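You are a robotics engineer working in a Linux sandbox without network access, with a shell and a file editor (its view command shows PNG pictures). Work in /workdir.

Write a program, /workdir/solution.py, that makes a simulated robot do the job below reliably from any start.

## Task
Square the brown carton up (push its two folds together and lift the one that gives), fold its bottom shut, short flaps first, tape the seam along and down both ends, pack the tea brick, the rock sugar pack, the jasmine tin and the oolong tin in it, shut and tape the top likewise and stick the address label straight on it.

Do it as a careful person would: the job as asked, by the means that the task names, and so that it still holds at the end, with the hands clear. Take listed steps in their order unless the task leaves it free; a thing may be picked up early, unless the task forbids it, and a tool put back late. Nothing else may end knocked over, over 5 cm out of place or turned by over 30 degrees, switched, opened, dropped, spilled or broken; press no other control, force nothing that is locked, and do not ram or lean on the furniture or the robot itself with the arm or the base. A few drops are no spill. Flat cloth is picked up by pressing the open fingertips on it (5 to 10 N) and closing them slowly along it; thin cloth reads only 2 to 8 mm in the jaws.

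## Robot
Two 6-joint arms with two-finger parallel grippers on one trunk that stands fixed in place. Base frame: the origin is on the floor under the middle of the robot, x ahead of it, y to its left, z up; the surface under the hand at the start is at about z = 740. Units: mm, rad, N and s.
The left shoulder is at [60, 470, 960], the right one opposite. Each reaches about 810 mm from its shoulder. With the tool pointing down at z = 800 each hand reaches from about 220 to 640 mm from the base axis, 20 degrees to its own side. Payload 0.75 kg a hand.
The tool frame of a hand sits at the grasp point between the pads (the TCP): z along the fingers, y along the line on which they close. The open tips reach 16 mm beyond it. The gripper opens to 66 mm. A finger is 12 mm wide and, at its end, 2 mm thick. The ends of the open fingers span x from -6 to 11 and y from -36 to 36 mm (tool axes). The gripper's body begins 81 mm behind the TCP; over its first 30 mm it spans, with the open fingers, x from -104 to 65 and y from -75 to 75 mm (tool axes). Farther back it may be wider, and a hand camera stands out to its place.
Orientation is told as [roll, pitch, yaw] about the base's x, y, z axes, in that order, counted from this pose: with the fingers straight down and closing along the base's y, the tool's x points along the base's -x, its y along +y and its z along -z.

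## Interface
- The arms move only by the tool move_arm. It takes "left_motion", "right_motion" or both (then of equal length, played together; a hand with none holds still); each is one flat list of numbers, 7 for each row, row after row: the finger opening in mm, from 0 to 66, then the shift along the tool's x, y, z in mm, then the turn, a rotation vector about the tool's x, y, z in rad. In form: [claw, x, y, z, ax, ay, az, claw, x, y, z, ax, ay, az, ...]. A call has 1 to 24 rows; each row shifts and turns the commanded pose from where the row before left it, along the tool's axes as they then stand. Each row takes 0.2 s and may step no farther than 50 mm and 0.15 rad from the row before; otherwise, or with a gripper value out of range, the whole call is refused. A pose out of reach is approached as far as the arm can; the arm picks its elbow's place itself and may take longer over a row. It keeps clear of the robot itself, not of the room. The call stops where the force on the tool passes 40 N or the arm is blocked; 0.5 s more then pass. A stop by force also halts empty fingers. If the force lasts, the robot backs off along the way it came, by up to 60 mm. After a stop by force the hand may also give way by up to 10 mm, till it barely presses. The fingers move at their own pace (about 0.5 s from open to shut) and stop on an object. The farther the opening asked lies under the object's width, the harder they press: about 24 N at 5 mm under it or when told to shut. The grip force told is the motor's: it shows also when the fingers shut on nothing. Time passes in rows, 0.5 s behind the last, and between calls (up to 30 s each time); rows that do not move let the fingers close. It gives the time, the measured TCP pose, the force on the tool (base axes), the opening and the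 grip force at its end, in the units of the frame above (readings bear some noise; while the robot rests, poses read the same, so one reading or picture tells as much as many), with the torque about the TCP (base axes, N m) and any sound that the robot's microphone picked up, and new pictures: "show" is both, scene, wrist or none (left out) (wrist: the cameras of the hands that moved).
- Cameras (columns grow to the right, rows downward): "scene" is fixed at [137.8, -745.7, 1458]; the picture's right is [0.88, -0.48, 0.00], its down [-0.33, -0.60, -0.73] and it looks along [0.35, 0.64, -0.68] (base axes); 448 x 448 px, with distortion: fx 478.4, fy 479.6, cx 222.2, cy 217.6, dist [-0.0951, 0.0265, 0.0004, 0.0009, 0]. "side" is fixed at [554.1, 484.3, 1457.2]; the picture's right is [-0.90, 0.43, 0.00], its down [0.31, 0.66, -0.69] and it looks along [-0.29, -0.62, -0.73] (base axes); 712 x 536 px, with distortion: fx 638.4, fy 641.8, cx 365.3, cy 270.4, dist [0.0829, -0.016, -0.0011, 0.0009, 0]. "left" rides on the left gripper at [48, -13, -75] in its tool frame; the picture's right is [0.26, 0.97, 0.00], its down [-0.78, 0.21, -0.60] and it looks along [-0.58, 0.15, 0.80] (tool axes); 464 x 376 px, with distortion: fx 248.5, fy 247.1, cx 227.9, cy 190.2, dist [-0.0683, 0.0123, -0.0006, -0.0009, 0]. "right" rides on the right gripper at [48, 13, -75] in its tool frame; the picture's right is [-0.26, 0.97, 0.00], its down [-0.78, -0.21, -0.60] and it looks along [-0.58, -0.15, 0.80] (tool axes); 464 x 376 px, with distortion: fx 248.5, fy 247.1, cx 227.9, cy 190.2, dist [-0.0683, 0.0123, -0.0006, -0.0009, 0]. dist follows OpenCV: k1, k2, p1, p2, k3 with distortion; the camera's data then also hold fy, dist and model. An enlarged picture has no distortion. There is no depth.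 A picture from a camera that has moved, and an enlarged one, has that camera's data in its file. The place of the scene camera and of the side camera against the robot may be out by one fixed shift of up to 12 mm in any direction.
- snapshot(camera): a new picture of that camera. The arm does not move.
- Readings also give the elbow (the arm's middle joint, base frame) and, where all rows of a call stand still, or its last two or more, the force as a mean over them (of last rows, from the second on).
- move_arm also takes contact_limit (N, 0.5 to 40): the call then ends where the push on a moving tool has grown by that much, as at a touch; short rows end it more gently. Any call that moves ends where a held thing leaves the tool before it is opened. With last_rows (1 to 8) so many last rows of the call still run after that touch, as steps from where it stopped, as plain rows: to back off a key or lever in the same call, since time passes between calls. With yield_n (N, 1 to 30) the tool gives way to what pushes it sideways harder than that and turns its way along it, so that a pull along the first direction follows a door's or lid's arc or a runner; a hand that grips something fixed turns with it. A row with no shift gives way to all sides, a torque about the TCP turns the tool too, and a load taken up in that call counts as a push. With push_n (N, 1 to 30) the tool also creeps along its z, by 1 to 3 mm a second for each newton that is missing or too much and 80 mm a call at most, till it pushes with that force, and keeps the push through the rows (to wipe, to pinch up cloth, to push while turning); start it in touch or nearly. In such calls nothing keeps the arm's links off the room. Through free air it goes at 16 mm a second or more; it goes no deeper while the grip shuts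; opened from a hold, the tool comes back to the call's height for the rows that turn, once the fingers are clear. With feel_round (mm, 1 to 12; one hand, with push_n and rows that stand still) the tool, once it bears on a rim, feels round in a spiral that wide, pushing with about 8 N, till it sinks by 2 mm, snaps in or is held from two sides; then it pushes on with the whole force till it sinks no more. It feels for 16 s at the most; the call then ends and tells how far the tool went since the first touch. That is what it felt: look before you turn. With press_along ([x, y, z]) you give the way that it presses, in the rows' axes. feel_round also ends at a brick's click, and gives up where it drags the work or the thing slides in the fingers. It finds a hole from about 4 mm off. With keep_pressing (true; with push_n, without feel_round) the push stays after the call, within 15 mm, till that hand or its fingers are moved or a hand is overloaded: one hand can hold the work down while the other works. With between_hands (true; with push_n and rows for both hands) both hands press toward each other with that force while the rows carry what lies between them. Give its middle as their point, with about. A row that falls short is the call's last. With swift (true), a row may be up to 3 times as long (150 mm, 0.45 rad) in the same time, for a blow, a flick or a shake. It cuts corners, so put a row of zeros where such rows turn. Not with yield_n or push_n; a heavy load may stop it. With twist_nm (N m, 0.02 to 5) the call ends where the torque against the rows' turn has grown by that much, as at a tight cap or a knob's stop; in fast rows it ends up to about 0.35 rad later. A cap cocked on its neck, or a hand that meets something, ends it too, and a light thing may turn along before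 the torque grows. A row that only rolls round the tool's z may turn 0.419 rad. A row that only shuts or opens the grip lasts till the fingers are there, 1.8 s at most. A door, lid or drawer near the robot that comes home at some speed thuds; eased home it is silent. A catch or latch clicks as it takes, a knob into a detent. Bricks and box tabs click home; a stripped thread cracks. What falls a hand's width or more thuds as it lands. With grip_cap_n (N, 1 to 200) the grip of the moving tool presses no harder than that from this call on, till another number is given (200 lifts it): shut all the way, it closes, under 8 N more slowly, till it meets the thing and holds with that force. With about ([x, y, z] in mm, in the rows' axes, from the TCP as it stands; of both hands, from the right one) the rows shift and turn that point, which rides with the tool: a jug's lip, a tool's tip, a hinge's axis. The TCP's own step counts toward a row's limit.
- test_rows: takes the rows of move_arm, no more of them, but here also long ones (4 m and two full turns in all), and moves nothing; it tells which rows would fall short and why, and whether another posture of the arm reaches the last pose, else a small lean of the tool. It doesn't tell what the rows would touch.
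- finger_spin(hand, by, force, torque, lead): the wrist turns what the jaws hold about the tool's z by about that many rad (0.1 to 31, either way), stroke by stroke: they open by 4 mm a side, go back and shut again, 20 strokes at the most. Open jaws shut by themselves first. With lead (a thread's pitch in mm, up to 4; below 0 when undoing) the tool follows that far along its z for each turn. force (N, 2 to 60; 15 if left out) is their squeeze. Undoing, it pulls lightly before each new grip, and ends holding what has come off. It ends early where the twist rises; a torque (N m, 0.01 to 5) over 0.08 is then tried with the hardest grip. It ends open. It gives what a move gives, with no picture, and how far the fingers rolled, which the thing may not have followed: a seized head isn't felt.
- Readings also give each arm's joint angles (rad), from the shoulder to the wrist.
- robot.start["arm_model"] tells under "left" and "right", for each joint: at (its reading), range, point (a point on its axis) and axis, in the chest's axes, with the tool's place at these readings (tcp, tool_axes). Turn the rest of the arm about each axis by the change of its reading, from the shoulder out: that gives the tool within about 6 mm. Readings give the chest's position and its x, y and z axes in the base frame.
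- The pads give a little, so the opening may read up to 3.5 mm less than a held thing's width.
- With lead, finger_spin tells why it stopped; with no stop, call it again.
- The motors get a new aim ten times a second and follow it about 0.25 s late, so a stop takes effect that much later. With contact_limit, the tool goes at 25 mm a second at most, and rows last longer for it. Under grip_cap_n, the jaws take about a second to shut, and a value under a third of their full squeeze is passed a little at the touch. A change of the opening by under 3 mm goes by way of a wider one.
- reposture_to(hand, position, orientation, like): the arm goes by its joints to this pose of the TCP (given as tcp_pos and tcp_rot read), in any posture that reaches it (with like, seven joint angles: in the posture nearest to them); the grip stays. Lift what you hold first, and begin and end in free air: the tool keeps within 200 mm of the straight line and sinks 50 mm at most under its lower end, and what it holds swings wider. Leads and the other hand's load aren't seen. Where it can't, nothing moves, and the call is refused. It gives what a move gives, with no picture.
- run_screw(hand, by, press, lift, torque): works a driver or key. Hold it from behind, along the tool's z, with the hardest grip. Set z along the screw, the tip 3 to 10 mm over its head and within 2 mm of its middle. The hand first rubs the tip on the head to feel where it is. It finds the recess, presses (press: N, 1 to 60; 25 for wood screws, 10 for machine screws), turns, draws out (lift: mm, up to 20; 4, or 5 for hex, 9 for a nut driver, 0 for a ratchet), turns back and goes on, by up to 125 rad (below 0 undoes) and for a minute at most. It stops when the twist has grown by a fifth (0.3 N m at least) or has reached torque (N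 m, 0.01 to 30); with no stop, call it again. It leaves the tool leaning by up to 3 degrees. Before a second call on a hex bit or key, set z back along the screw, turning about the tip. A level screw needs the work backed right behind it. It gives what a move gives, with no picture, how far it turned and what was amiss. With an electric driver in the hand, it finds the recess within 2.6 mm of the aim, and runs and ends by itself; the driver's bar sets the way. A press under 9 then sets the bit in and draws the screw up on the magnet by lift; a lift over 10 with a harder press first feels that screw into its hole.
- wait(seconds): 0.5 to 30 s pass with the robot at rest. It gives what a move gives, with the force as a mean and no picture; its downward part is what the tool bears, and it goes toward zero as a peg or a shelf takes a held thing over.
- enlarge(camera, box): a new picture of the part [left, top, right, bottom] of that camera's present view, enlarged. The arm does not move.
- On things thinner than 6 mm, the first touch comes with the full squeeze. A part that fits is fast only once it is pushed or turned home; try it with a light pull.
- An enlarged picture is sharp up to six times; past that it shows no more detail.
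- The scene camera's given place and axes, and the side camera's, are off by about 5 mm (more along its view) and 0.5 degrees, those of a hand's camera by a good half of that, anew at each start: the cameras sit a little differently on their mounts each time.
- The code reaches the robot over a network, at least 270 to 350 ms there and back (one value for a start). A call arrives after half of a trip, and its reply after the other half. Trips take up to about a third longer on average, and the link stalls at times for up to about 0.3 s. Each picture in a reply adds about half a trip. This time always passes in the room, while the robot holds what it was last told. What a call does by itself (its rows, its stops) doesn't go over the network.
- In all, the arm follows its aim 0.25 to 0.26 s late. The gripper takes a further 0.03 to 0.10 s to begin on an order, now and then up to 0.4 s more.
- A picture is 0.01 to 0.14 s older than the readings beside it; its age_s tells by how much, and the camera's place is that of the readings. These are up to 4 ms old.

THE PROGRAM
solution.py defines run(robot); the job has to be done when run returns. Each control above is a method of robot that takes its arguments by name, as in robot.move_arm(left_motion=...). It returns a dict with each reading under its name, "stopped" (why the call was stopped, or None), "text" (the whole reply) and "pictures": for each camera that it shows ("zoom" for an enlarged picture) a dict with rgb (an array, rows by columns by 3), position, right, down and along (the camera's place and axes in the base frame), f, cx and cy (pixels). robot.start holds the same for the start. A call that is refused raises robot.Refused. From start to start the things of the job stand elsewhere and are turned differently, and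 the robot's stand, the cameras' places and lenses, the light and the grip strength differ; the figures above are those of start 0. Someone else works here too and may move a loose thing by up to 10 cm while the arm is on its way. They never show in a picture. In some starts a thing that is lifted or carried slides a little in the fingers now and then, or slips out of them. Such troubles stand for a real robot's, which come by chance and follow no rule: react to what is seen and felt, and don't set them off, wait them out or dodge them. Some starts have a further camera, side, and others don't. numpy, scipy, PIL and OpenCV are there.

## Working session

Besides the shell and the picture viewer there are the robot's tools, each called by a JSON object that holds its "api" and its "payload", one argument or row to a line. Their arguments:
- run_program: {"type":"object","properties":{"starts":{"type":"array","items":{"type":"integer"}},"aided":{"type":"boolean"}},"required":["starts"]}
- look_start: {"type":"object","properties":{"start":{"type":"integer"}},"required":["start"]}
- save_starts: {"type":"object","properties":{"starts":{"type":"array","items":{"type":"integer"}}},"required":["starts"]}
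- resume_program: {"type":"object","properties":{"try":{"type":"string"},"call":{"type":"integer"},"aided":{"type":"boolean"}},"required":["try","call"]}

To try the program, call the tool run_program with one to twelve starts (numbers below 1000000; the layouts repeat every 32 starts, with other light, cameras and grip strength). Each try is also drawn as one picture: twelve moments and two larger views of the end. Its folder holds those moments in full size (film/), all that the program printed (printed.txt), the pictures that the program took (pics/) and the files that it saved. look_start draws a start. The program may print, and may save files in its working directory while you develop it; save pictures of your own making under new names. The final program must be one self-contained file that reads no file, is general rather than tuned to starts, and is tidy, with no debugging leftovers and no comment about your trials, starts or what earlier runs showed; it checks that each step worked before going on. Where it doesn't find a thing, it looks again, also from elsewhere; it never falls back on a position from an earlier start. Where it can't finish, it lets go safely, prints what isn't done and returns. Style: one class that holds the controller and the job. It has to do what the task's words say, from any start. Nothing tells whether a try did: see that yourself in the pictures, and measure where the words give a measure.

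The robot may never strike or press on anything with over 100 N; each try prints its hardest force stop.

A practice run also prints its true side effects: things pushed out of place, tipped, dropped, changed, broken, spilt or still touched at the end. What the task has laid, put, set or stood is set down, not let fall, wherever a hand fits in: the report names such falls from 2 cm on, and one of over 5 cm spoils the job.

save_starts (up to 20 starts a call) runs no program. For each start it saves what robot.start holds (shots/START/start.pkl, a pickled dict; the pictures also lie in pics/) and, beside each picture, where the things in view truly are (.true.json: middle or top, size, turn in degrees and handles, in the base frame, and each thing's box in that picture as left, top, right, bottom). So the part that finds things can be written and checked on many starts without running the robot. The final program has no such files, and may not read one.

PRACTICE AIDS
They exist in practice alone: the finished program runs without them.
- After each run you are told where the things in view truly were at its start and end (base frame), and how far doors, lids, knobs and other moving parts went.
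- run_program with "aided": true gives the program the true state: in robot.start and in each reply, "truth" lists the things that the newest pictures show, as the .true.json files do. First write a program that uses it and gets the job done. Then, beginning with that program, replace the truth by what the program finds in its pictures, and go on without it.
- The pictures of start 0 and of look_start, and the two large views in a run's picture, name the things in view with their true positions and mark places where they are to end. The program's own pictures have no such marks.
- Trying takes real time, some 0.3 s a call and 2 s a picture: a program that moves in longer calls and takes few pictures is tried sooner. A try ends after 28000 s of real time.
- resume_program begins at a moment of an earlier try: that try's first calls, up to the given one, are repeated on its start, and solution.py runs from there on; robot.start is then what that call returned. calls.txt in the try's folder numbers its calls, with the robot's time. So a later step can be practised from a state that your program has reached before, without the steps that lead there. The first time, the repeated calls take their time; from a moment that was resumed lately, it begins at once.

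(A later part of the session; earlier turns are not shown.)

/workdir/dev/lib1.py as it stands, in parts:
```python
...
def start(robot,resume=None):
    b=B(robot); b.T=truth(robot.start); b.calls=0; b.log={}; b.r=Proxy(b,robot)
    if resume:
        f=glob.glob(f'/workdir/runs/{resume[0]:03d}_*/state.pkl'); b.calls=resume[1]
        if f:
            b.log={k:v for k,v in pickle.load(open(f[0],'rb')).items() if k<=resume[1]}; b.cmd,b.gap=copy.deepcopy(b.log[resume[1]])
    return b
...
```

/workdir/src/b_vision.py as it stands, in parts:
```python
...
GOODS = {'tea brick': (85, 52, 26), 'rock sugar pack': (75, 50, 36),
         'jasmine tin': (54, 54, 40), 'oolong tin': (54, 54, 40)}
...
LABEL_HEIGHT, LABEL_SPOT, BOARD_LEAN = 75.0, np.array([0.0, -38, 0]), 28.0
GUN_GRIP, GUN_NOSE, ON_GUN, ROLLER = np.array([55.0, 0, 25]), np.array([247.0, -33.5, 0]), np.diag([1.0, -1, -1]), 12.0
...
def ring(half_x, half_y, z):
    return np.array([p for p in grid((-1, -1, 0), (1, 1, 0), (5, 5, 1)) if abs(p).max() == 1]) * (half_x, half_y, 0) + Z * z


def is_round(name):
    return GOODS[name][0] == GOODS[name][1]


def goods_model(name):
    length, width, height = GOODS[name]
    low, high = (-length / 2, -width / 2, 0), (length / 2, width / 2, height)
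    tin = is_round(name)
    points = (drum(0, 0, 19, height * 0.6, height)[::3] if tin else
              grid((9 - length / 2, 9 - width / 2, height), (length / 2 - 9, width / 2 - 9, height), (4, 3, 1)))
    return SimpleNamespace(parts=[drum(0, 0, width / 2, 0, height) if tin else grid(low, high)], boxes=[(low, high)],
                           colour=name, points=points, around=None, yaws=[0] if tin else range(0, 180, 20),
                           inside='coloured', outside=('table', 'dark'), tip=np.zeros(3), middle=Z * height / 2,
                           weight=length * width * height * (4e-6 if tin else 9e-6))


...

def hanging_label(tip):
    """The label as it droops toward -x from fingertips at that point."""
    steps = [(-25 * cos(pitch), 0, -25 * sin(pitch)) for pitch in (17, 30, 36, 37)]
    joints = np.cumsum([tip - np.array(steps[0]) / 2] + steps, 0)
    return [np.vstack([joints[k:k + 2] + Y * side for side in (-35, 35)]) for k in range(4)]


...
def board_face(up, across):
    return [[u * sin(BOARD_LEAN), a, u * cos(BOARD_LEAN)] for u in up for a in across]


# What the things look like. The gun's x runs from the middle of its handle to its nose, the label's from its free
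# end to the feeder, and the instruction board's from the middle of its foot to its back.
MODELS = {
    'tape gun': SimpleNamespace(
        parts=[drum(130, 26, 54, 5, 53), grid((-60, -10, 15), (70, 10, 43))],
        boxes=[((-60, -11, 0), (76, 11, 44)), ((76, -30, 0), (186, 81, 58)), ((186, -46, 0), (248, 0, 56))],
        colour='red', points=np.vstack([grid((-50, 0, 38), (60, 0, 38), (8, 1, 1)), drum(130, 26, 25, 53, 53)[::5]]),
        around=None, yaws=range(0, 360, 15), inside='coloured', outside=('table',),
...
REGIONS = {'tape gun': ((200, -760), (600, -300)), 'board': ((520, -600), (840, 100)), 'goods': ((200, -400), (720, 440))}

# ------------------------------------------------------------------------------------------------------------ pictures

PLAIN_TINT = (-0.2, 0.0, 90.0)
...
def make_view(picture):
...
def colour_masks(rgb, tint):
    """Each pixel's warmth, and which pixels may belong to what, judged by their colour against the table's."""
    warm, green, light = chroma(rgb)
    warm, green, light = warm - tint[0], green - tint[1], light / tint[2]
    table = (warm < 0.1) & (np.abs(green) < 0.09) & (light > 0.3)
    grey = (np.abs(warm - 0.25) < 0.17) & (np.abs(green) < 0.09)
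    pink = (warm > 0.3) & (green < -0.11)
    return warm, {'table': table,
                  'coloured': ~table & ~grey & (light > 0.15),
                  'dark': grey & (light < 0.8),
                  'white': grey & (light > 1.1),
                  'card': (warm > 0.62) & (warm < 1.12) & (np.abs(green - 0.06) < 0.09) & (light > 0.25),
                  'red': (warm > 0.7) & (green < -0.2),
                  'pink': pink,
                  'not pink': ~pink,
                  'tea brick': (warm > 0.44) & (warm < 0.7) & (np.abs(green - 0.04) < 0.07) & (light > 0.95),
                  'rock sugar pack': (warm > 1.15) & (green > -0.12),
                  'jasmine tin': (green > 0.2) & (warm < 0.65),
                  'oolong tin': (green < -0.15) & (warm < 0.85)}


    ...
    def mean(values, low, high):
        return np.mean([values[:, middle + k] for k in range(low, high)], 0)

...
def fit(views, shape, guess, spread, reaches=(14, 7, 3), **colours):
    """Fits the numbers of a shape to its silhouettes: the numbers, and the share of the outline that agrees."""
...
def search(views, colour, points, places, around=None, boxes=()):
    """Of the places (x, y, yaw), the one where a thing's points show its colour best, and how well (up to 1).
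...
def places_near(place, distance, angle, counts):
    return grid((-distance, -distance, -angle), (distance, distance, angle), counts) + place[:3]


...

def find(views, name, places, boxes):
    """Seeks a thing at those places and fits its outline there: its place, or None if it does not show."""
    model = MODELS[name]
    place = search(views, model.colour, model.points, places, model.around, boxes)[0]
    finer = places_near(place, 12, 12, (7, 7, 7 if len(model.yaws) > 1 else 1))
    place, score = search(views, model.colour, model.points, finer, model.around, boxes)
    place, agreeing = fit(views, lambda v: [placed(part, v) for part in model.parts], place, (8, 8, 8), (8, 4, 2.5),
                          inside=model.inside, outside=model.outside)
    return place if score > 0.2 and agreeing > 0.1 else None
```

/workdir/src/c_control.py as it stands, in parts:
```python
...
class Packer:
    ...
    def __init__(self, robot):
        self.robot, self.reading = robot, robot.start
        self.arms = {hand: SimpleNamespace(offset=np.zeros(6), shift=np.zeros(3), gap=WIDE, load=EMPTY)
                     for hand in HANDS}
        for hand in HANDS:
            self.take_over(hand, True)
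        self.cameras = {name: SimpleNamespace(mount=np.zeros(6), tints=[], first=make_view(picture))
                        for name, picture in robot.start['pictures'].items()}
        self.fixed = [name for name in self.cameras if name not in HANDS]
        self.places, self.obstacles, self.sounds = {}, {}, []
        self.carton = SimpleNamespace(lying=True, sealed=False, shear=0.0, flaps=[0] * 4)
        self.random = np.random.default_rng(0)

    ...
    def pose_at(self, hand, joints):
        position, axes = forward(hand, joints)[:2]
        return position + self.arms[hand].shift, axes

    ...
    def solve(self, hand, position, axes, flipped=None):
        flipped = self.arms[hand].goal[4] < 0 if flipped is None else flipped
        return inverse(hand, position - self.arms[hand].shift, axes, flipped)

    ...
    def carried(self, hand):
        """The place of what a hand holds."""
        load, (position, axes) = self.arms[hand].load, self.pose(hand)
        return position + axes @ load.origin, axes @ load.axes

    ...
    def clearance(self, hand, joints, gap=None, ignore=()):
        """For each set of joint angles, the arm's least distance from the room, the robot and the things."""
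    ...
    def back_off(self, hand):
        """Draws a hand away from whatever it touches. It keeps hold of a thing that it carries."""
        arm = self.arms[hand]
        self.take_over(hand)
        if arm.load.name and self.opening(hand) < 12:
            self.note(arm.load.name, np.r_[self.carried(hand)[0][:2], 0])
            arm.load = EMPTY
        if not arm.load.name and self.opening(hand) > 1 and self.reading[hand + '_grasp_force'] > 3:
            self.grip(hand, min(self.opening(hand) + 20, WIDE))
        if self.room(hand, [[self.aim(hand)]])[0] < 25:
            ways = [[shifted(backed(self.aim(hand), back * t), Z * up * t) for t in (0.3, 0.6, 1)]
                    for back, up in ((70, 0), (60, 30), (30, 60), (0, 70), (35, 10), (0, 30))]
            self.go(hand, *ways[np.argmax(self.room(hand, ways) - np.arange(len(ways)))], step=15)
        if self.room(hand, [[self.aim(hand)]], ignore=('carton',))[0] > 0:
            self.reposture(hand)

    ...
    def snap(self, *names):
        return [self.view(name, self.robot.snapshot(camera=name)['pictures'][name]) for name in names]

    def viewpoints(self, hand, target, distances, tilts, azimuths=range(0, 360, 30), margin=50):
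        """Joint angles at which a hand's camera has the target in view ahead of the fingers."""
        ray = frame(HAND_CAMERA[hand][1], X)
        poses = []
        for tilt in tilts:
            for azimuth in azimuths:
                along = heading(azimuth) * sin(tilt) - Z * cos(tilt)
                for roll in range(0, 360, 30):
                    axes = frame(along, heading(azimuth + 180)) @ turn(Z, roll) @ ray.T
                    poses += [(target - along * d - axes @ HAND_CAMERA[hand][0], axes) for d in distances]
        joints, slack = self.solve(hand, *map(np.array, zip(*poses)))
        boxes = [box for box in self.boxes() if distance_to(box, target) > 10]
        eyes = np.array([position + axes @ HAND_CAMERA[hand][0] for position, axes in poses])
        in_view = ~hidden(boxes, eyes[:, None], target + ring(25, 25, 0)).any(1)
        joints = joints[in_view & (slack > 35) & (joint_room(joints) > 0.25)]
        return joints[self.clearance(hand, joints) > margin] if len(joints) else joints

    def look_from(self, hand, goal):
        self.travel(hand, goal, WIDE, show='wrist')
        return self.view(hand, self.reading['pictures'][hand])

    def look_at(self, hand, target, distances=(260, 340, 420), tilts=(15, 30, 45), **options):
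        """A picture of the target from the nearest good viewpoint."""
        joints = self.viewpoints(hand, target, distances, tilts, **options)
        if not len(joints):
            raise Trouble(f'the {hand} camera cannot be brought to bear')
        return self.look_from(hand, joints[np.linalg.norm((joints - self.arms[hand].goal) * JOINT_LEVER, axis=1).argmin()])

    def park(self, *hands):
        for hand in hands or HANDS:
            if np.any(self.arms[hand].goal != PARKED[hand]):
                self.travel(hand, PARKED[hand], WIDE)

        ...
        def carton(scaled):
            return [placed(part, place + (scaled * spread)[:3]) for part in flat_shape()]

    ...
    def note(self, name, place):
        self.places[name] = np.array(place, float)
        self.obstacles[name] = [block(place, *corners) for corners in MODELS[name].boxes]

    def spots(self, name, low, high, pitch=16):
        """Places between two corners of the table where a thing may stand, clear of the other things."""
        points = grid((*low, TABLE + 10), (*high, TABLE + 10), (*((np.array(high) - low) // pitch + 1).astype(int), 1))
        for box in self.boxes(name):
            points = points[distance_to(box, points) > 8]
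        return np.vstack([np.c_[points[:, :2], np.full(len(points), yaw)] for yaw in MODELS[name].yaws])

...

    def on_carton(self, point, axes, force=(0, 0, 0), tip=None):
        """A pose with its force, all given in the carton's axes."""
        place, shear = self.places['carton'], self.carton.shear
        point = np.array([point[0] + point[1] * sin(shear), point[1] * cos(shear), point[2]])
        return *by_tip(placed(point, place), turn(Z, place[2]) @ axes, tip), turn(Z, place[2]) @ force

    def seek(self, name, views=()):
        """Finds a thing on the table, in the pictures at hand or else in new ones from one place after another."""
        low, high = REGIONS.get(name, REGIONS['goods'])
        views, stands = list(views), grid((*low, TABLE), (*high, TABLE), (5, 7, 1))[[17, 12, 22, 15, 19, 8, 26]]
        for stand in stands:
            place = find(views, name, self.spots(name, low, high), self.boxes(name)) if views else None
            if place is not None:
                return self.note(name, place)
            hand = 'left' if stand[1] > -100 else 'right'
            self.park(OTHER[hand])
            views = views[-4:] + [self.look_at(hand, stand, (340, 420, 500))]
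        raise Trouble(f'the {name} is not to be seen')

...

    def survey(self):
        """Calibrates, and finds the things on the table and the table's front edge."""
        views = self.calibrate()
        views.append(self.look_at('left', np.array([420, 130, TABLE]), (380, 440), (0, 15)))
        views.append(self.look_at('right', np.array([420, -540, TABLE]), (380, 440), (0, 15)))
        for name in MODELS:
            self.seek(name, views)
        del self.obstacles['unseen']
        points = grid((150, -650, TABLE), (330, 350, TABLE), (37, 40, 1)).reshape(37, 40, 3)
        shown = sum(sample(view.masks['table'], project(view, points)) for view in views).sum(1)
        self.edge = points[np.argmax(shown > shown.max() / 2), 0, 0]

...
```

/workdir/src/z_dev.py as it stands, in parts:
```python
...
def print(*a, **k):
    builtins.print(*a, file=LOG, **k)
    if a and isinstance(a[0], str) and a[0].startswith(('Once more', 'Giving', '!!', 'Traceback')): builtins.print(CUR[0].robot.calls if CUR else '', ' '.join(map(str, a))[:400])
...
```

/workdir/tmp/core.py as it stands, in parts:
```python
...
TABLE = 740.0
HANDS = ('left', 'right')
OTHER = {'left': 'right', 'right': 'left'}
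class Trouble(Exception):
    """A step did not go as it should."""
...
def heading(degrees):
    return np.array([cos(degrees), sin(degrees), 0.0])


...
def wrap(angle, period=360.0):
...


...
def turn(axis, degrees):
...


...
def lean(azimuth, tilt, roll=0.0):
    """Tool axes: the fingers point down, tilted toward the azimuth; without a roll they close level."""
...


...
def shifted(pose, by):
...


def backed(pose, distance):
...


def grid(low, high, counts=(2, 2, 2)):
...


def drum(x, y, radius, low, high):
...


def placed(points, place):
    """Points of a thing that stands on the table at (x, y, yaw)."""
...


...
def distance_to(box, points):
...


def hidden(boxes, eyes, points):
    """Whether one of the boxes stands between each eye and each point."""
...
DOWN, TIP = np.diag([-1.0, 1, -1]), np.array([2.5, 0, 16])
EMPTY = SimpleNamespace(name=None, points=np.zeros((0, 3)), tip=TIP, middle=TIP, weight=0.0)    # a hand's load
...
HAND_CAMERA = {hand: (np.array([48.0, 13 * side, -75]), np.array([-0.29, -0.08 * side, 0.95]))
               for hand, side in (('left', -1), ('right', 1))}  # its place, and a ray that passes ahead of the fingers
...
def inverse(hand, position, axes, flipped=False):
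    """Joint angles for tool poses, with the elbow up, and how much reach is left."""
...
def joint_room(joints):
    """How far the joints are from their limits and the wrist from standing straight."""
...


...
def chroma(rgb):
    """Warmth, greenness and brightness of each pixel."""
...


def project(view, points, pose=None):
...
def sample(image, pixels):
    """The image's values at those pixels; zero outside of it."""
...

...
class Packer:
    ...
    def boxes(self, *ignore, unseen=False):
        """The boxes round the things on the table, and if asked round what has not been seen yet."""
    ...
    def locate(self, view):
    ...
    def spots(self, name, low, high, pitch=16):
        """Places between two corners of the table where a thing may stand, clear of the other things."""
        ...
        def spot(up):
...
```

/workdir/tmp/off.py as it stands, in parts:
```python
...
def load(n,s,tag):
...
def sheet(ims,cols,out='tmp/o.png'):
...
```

View /workdir/tmp/o.png

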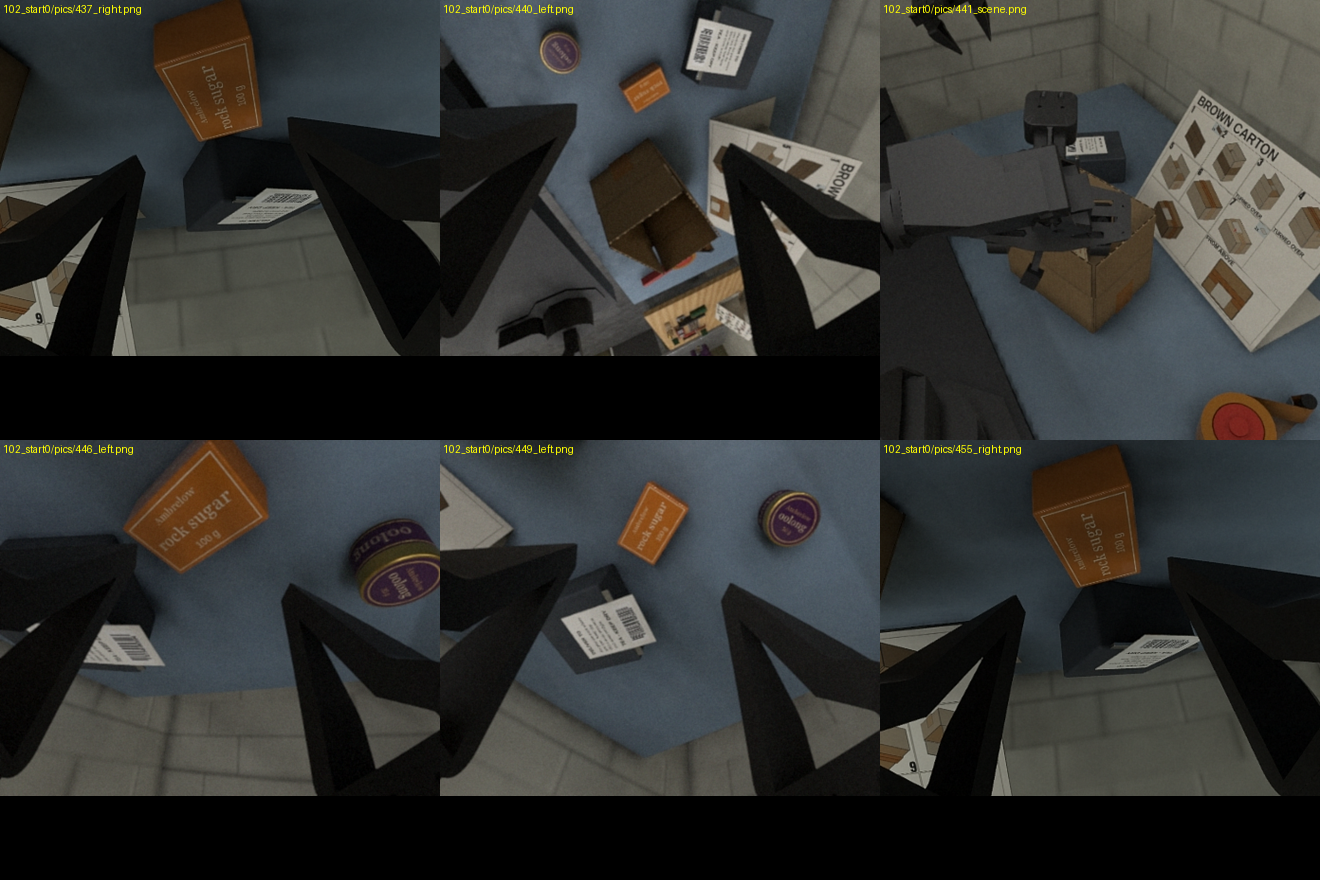

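```bash
cd /workdir; cat runs/102_start0/pics/437_right.json | head -c 700; echo; cat >> tmp/off.py <<'E'
def pic_view(j,path,s,flipped=False):
    from PIL import Image
    d=json.load(open(path[:-4]+'.json')); d['rgb']=np.array(Image.open(path).convert('RGB')); name=path.split('_')[-1][:-4]
    v=make_view(d); v.camera=name
    if name in HANDS:
        st=pickle.load(open(f'shots/{s%32}/start.pkl','rb')); A0=Rotation.from_euler('xyz',st[name+'_tcp_rot']).as_matrix()@DOWN; v0=make_view(st['pictures'][name])
        A=v.told[1]@v0.told[1].T@A0; p=v.told[0]-A@A0.T@(v0.told[0]-st[name+'_tcp_pos'])
        v.tool=p,A; v.joints=inverse(name,p,A,flipped)[0]
    j.locate(v); v.warmth,v.masks=colour_masks(v.rgb,np.median(j.cameras[name].tints or [PLAIN_TINT],0)); return v
E
python3 - <<'E'
p='/workdir/src/b_vision.py'; s=open(p).read()
a=s.index('def find(views')
s=s[:a]+'''def find(views, name, places, boxes, expected=None):
    """Seeks a thing at those places and fits its outline there: its place and how well that agrees, or None and 0."""
    model = MODELS[name]
    place = search(views, model.colour, model.points, places, model.around, boxes)[0]
    finer = places_near(place, 12, 12, (7, 7, 7 if len(model.yaws) > 1 else 1))
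    place = search(views, model.colour, model.points, finer, model.around, boxes)[0]
    guesses = [place] + ([] if expected is None else [expected])
    if name in GOODS:
        guesses += [place + Z * yaw for yaw in model.yaws[1:]] + list(places_near(place, 14, 0, (2, 2, 1)))
    best = None, 0.1
    for guess in guesses:
        place, agreeing = fit(views, lambda v: [placed(part, v) for part in model.parts], guess, (10, 10, 10),
                              (12, 7, 4, 2.5), inside=model.inside, outside=model.outside)
        if agreeing > best[1] and search(views, model.colour, model.points, place[None], model.around, boxes)[1] > 0.15:
            best = place, agreeing
        if best[1] > 0.7:
            break
    return best
'''
s=s.replace("yaws=[0] if tin else range(0, 180, 20)","yaws=[0] if tin else range(0, 180, 20)")
open(p,'w').write(s)
E
cat > tmp/c3.py <<'E'
from off import *
j=load(102,0,'7'); P='runs/102_start0/pics/'; name='rock sugar pack'; j.obstacles.pop('tea brick')
for files in (['437_right'],['440_left','441_scene','442_side'],['446_left'],['449_left','450_scene','451_side'],['455_right']):
    V=[pic_view(j,P+f+'.png',0) for f in files]; t=time.time()
    print(files,find(V,name,j.spots(name,np.array([330,-70]),np.array([550,150])),j.boxes(name)),'%.2f'%(time.time()-t))
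for s,files,names in ((26,['045_left'],['oolong tin','jasmine tin','tea brick','rock sugar pack']),(3,['049_left','056_scene','059_side'],list(GOODS))):
    j=load(102,s,'fail'); V=[pic_view(j,f'runs/102_start{s}/pics/{f}.png',s) for f in files]
    for name in names:
        t=time.time(); print(name,find(V,name,j.spots(name,*REGIONS['goods']),j.boxes(name,'carton')),j.T[name]['centre'],j.T[name]['yaw'],'%.2f'%(time.time()-t))
E
OMP_NUM_THREADS=1 python3 tmp/c3.py
```

```text
{"position": [335.1, 17.3, 878.4], "right": [-0.0219, 0.997, 0.0747], "down": [0.418, -0.0588, 0.9066], "along": [0.9082, 0.0511, -0.4154], "f": 248.5, "cx": 227.9, "cy": 190.2, "fy": 247.1, "dist": [-0.0683, 0.0123, -0.0006, -0.0009, 0], "model": "radial", "age_s": 0.043}
['437_right'] (array([437.4,  43. ,  15.4]), np.float64(0.9411764705882353)) 0.03
['440_left', '441_scene', '442_side'] (array([439.4,  43.5,  15. ]), np.float64(0.717391304347826)) 0.16
['446_left'] (array([442.7,  36.8,  15.9]), np.float64(0.9878048780487805)) 0.03
['449_left', '450_scene', '451_side'] (array([440.8,  38.4,  14.9]), np.float64(0.5794392523364486)) 0.65
['455_right'] (array([437.5,  42.7,  15.3]), np.float64(0.9230769230769231)) 0.06
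oolong tin (None, 0.1) [301.0, 167.0, 760.0] 73.0 0.09
jasmine tin (None, 0.1) [294.0, 65.0, 760.0] -40.0 0.17
tea brick (array([394.5, -19.4,  43.9]), np.float64(0.8571428571428571)) [399.0, -20.0, 753.0] 44.0 0.07
rock sugar pack (array([393.4,  83.9,  88.3]), np.float64(0.9666666666666667)) [400.0, 83.0, 758.0] 89.0 0.08
tea brick (array([470.1,  87.6, 106.1]), np.float64(0.6867469879518072)) [472.0, 83.0, 753.0] -73.0 0.80
rock sugar pack (array([512.3, 302.7, 165.1]), np.float64(0.9142857142857143)) [514.0, 300.0, 758.0] 166.0 0.15
jasmine tin (array([346.3, 101.7, -40.7]), np.float64(0.9027777777777778)) [347.0, 98.0, 760.0] -3.0 0.07
oolong tin (array([471.9, 215.6,  25.4]), np.float64(0.8428571428571429)) [474.0, 212.0, 760.0] 18.0 0.07
```

```bash
cd /workdir; cat > tmp/c4.py <<'E'
from off import *
np.set_printoptions(precision=2)
j=load(102,26,'fail'); v=pic_view(j,'runs/102_start26/pics/045_left.png',26); tint=np.median(j.cameras['left'].tints,0)
w,g,l=chroma(v.rgb); C=np.dstack([w-tint[0],g-tint[1],l/tint[2]])
for name in ('oolong tin','jasmine tin'):
    c=np.array(j.T[name]['centre'])+(-5,0,20); pts=np.array([c+heading(a)*r for r in (8,18,25) for a in (0,120,240)])
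    print(name,sample(C,project(v,pts)).tolist().__repr__()[:0],sample(C,project(v,pts)).T)
ims=[v.rgb]+[np.dstack([v.masks[k]*255]*3).astype(np.uint8) for k in ('table','coloured','white','jasmine tin','oolong tin')]
sheet([cv2.resize(i[90:250,100:330],None,fx=2,fy=2,interpolation=0) for i in ims],3)
E
OMP_NUM_THREADS=1 python3 tmp/c4.py
```

```text
oolong tin  [[ 0.23  0.28  0.25  0.23  0.33  0.26  0.47  0.33  0.51]
 [-0.08 -0.09 -0.09 -0.07  0.01 -0.1  -0.    0.01  0.02]
 [ 1.15  1.05  1.03  1.2   0.34  1.    0.98  0.32  1.25]]
jasmine tin  [[0.21 0.2  0.21 0.21 0.21 0.25 0.39 0.56 0.41]
 [0.08 0.13 0.13 0.03 0.15 0.14 0.04 0.11 0.06]
 [1.31 1.11 1.1  1.73 1.02 1.04 1.57 1.19 1.12]]
```

View /workdir/tmp/o.png

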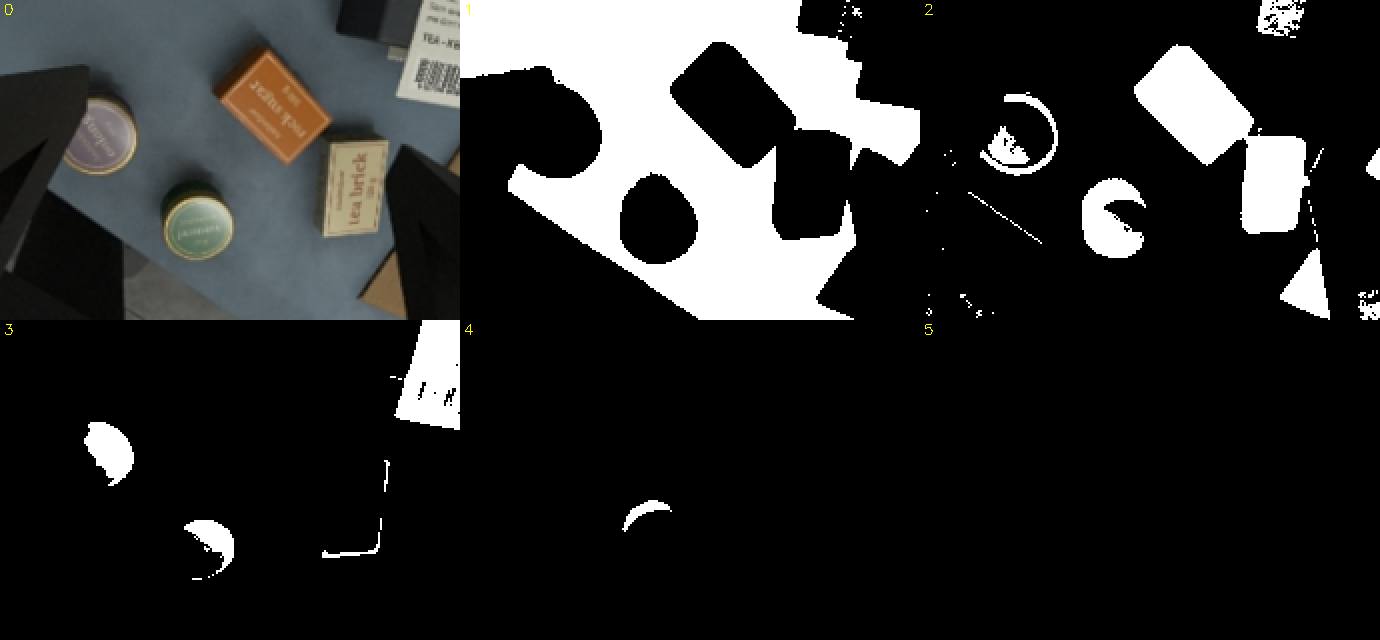

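```bash
cd /workdir; cp -r src tmp/src_104; python3 - <<'E'
p='src/b_vision.py'; s=open(p).read()
a=s.index('def is_round(name):'); b=s.index('def hanging_label')
s=s[:a]+'''def goods_model(name, length, width, height):
    """One of the goods as it rests with those measures."""
    low, high = (-length / 2, -width / 2, 0), (length / 2, width / 2, height)
    part = grid(low, high)
    points = grid((9 - length / 2, 9 - width / 2, height), (length / 2 - 9, width / 2 - 9, height), (4, 3, 1))
    if length == width:
        part, points = drum(0, 0, width / 2, 0, height), drum(0, 0, 19, height * 0.6, height)[::3]
    elif length == height:
        part, points = drum(0, 0, height / 2, -width / 2, width / 2) @ turn(X, 90) + Z * height / 2, points * 0.8
    return SimpleNamespace(parts=[part], boxes=[(low, high)], colour=name, points=points, around=None,
                           yaws=[0] if length == width else range(0, 180, 20), inside='lit', outside=('table', 'dark'),
                           tip=np.zeros(3), middle=Z * height / 2, weight=0.8, round=length == width,
                           length=length, width=width, height=height)


def goods_models(name):
    """One of the goods as it stands, and as it may lie after a fall."""
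    a, b, c = GOODS[name]
    return [goods_model(name, *size) for size in dict.fromkeys(((a, b, c), (a, c, b), (b, c, a)))]


def gun_model(origin, axes, grip, boxes):
    """The tape gun at rest with its own axes so; their x runs from the middle of its handle to its nose."""
    parts = [drum(130, 26, 54, 5, 53), grid((-60, -10, 15), (70, 10, 43))]
    red = np.vstack([grid((-50, 0, 36), (60, 0, 36), (10, 1, 1)), drum(130, 26, 25, 53, 53)[::7]])
    return SimpleNamespace(parts=[origin + part @ axes.T for part in parts], boxes=boxes, colour='red',
                           points=origin + red @ axes.T, around=None, yaws=range(0, 360, 15), inside='lit',
                           outside=('table',), tip=np.array([235.0, -33.5, 29]), middle=np.array([115.0, 10, 26]),
                           weight=4.0, grip=grip)


def alike(model, place):
    """The places in which one of the goods looks as it does in this one."""
    return place + Z * np.arange(0, 360, 20 if model.round else 180)[:, None]


def gripping(model, place, tilt, roll=0):
    """Tool poses for one of the goods at that place: coming up to it, on it, and lifting it."""
    pose = placed(Z * min(model.height - 4, 45 + model.height / 4), place), lean(place[2], tilt, roll)
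    return [backed(pose, 70), backed(pose, 38), pose, shifted(pose, Z * 32), shifted(pose, Z * 65)]


'''+s[b:]
a=s.index('# What the things look like.'); b=s.index('# ------------------------------------------------------------------------------------------------------------ pictures')
s=s[:a]+'''# What the things look like, first as they stand and then as they may lie after a fall. The label's x runs from its free
# end to the feeder, and the instruction board's from the middle of its foot to its back.
GUN_FLAT = gun_model(np.zeros(3), np.eye(3), GUN_GRIP,
                     [((-60, -11, 0), (76, 11, 44)), ((76, -30, 0), (186, 81, 58)), ((186, -46, 0), (248, 0, 56))])
GUN_ON_EDGE = gun_model(np.array([0, -29, 32]), turn(Y, -21) @ turn(X, -90), np.array([131, -2, 92]),
                        [((-60, -15, 0), (76, 15, 70)), ((76, -29, 0), (185, 29, 130)), ((185, -29, 90), (232, 29, 162))])
MODELS = {
    'tape gun': [GUN_FLAT, GUN_ON_EDGE],
    'board': [SimpleNamespace(
        parts=[np.array(board_face((0, 297), (-210, 210)))],
        boxes=[((k * 35 - 3, -215, 0), (170, 215, k * 66 + 66)) for k in range(4)],
        colour='white', points=np.array(board_face((14, 100, 190), (-195, -100, 0, 100, 195))),
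        around=np.array(board_face([12], (-232, 232)) + [[-20, y, 0] for y in (-180, -60, 60, 180)]),
        yaws=range(-45, 50, 9), inside='white', outside=('table',))],
    'label': [SimpleNamespace(
        parts=[grid((-50, -35, LABEL_HEIGHT), (50, 35, LABEL_HEIGHT + 0.2))],
        boxes=[((-28, -60, 0), (93, 60, 76)), ((-50, -35, 68), (0, 35, 76))],
        colour='white', points=ring(43, 28, LABEL_HEIGHT), around=ring(63, 48, LABEL_HEIGHT), yaws=range(-90, 90, 15),
        inside='white', outside=('table', 'dark'))],
    **{name: goods_models(name) for name in GOODS}}
REGIONS = {'tape gun': ((200, -780), (660, -60)), 'board': ((520, -600), (840, 100)), 'goods': ((200, -400), (720, 440))}


'''+s[b:]
s=s.replace("""                  'dark': grey & (light < 0.8),
""","""                  'lit': ~table & (light > np.where(grey, 0.8, 0.15)),
                  'dark': grey & (light < 0.8),
""")
s=s.replace("""(green > 0.2) & (warm < 0.65),""","""(green > 0.2) & (warm < 0.65) | (green > 0.09) & glare,""")
s=s.replace("""(green < -0.15) & (warm < 0.85)}""","""(green < -0.15) & (warm < 0.85) | (green < -0.065) & glare}""")
s=s.replace("""    pink = (warm > 0.3) & (green < -0.11)
""","""    pink = (warm > 0.3) & (green < -0.11)
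    glare = (warm > 0.12) & (warm < 0.4) & (light > 0.85)
""")
s=s.replace('''def find(views, name, places, boxes, expected=None):
    """Seeks a thing at those places and fits its outline there: its place and how well that agrees, or None and 0."""
    model = MODELS[name]
''','''def find(views, model, places, boxes, expected=None):
    """Seeks a thing at those places and fits its outline there: its place or None, and how well that agrees."""
''')
s=s.replace("    if name in GOODS:\n        guesses","    if model.colour in GOODS:\n        guesses")
open(p,'w').write(s)

p='src/c_control.py'; s=open(p).read()
s=s.replace("""        self.places, self.obstacles, self.sounds = {}, {}, []
""","""        self.models = {name: models[0] for name, models in MODELS.items()}
        self.places, self.homes, self.obstacles, self.fallen = {}, {}, {}, set()
        self.sounds, self.lane, self.edge = [], 0.0, 0.0
""")
s=s.replace("""        model = MODELS[name]
        points = np.vstack([grid(low""","""        model = self.models[name]
        points = np.vstack([grid(low""")
s=s.replace("""            self.note(arm.load.name, np.r_[self.carried(hand)[0][:2], 0])
            arm.load = EMPTY
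""","""            self.note(arm.load.name, np.r_[self.carried(hand)[0][:2], 0])
            self.fallen.add(arm.load.name)
            arm.load = EMPTY
""")
a=s.index("        joints, slack = self.solve(hand, *map(np.array, zip(*poses)))"); b=s.index("    def look_from")
s=s[:a]+'''        joints, slack = self.solve(hand, *map(np.array, zip(*poses)))
        joints = joints[(slack > 35) & (joint_room(joints) > 0.25)]
        joints = joints[self.clearance(hand, joints) > margin] if len(joints) else joints
        if not len(joints):
            raise Trouble(f'the {hand} camera cannot be brought to bear')
        positions, axes = self.pose_at(hand, joints)
        boxes = [box for box in self.boxes() if distance_to(box, target) > 10]
        unseen = hidden(boxes, (positions + axes @ HAND_CAMERA[hand][0])[:, None], target + ring(25, 25, 0)).sum(1)
        return joints[unseen == unseen.min()]

'''+s[b:]
s=s.replace('''        if not len(joints):
            raise Trouble(f'the {hand} camera cannot be brought to bear')
        return self.look_from(''','''        return self.look_from(''')
s=s.replace("for corners in MODELS[name].boxes]","for corners in self.models[name].boxes]")
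s=s.replace('''    def spots(self, name, low, high, pitch=16):''','''    def spots(self, name, model, low, high, pitch=16):''')
s=s.replace("for yaw in MODELS[name].yaws])","for yaw in model.yaws])")
s=s.replace('''    def on_carton(self, point, axes, force=(0, 0, 0), tip=None):
        """A pose with its force, all given in the carton's axes."""
        place, shear = self.places['carton'], self.carton.shear
''','''    def on_carton(self, point, axes, force=(0, 0, 0), tip=None, place=None):
        """A pose with its force, all given in the carton's axes."""
        place, shear = self.places['carton'] if place is None else place, self.carton.shear
''')
a=s.index("    def seek(self"); b=s.index("    def survey")
s=s[:a]+'''    def spot(self, name, views):
        """Notes where a thing is, if those pictures show it. One that has fallen may lie on any side."""
        region, expected = REGIONS.get(name, REGIONS['goods']), self.places.get(name)
        models = MODELS[name] if name in self.fallen else [self.models[name]]
        found = [(*find(views, model, self.spots(name, model, *region), self.boxes(name), expected), model)
                 for model in models]
        place, agreeing, model = max(found, key=lambda result: result[1])
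        self.spotted(name, views, found)  # DEV
        if place is not None:
            self.models[name] = model
            self.note(name, place)
        return place is not None

    def seek(self, name, views):
        """Finds a thing on the table, in the pictures at hand or else in new ones from one place after another."""
        low, high = REGIONS.get(name, REGIONS['goods'])
        for stand in grid((*low, TABLE), (*high, TABLE), (5, 7, 1))[[17, 12, 22, 15, 19, 8, 26, 11, 24]]:
            if self.spot(name, views):
                return
            self.fallen.add(name)
            hand = 'left' if stand[1] > -100 else 'right'
            with suppress(Trouble):
                self.park(OTHER[hand])
                views = views[-2:] + [self.look_at(hand, stand, (340, 420, 500))]
        raise Trouble(f'the {name} is not to be seen')

    def see(self, name):
        """Looks at a thing from close by, and once more if it has been moved."""
        for _ in range(2):
            middle = placed(self.models[name].points.mean(0), self.places[name])
            hand = 'left' if middle[1] > -60 else 'right'
            self.park(OTHER[hand])
            self.seek(name, [*self.snap(*self.fixed), self.look_at(hand, middle)])
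            if np.linalg.norm(placed(self.models[name].points.mean(0), self.places[name]) - middle) < 50:
                break
        return self.places[name]

    def see_again(self, name, views):
        """By how much a thing is off its noted place in pictures taken just before it is gripped."""
        model, place = self.models[name], self.places[name]
        spots = self.spots(name, model, place[:2] - 112, place[:2] + 112)
        seen = find(views, model, spots, self.boxes(name), place)
        self.spotted(name, views, [(*seen, model)])  # DEV
        if seen[0] is not None:
            self.note(name, seen[0])
            turned = wrap(seen[0][2] - place[2], len(model.yaws) * (model.yaws[-1] and model.yaws[1]) or 1e-9)
            change = np.r_[(seen[0] - place)[:2], turned]
            if np.linalg.norm(change) < 14:
                return change
        raise Trouble(f'the {name} has been moved')

'''+s[b:]
s=s.replace('''        views.append(self.look_at('left', np.array([420, 130, TABLE]), (380, 440), (0, 15)))
        views.append(self.look_at('right', np.array([420, -540, TABLE]), (380, 440), (0, 15)))
        for name in MODELS:
            self.seek(name, views)
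''','''        for hand, y, tilts in (('left', 80, (25, 35)), ('left', 240, (0, 15)), ('right', -540, (0, 15))):
            views.append(self.look_at(hand, np.array([420, y, TABLE]), (380, 440), tilts))
        views += self.snap(*self.fixed)
        for name in MODELS:
            self.seek(name, views)
        self.homes['tape gun'] = self.places['tape gun']
''')
open(p,'w').write(s)
E
grep -n "yaws" src/*.py | cut -c1-170
```

```text
src/b_vision.py:60:                           yaws=[0] if length == width else range(0, 180, 20), inside='lit', outside=('table', 'dark'),
src/b_vision.py:76:                           points=origin + red @ axes.T, around=None, yaws=range(0, 360, 15), inside='lit',
src/b_vision.py:121:        yaws=range(-45, 50, 9), inside='white', outside=('table',))],
src/b_vision.py:125:        colour='white', points=ring(43, 28, LABEL_HEIGHT), around=ring(63, 48, LABEL_HEIGHT), yaws=range(-90, 90, 15),
src/b_vision.py:373:    finer = places_near(place, 12, 12, (7, 7, 7 if len(model.yaws) > 1 else 1))
src/b_vision.py:377:        guesses += [place + Z * yaw for yaw in model.yaws[1:]] + list(places_near(place, 14, 0, (2, 2, 1)))
src/c_control.py:469:        return np.vstack([np.c_[points[:, :2], np.full(len(points), yaw)] for yaw in model.yaws])
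src/c_control.py:565:            turned = wrap(seen[0][2] - place[2], len(model.yaws) * (model.yaws[-1] and model.yaws[1]) or 1e-9)
```

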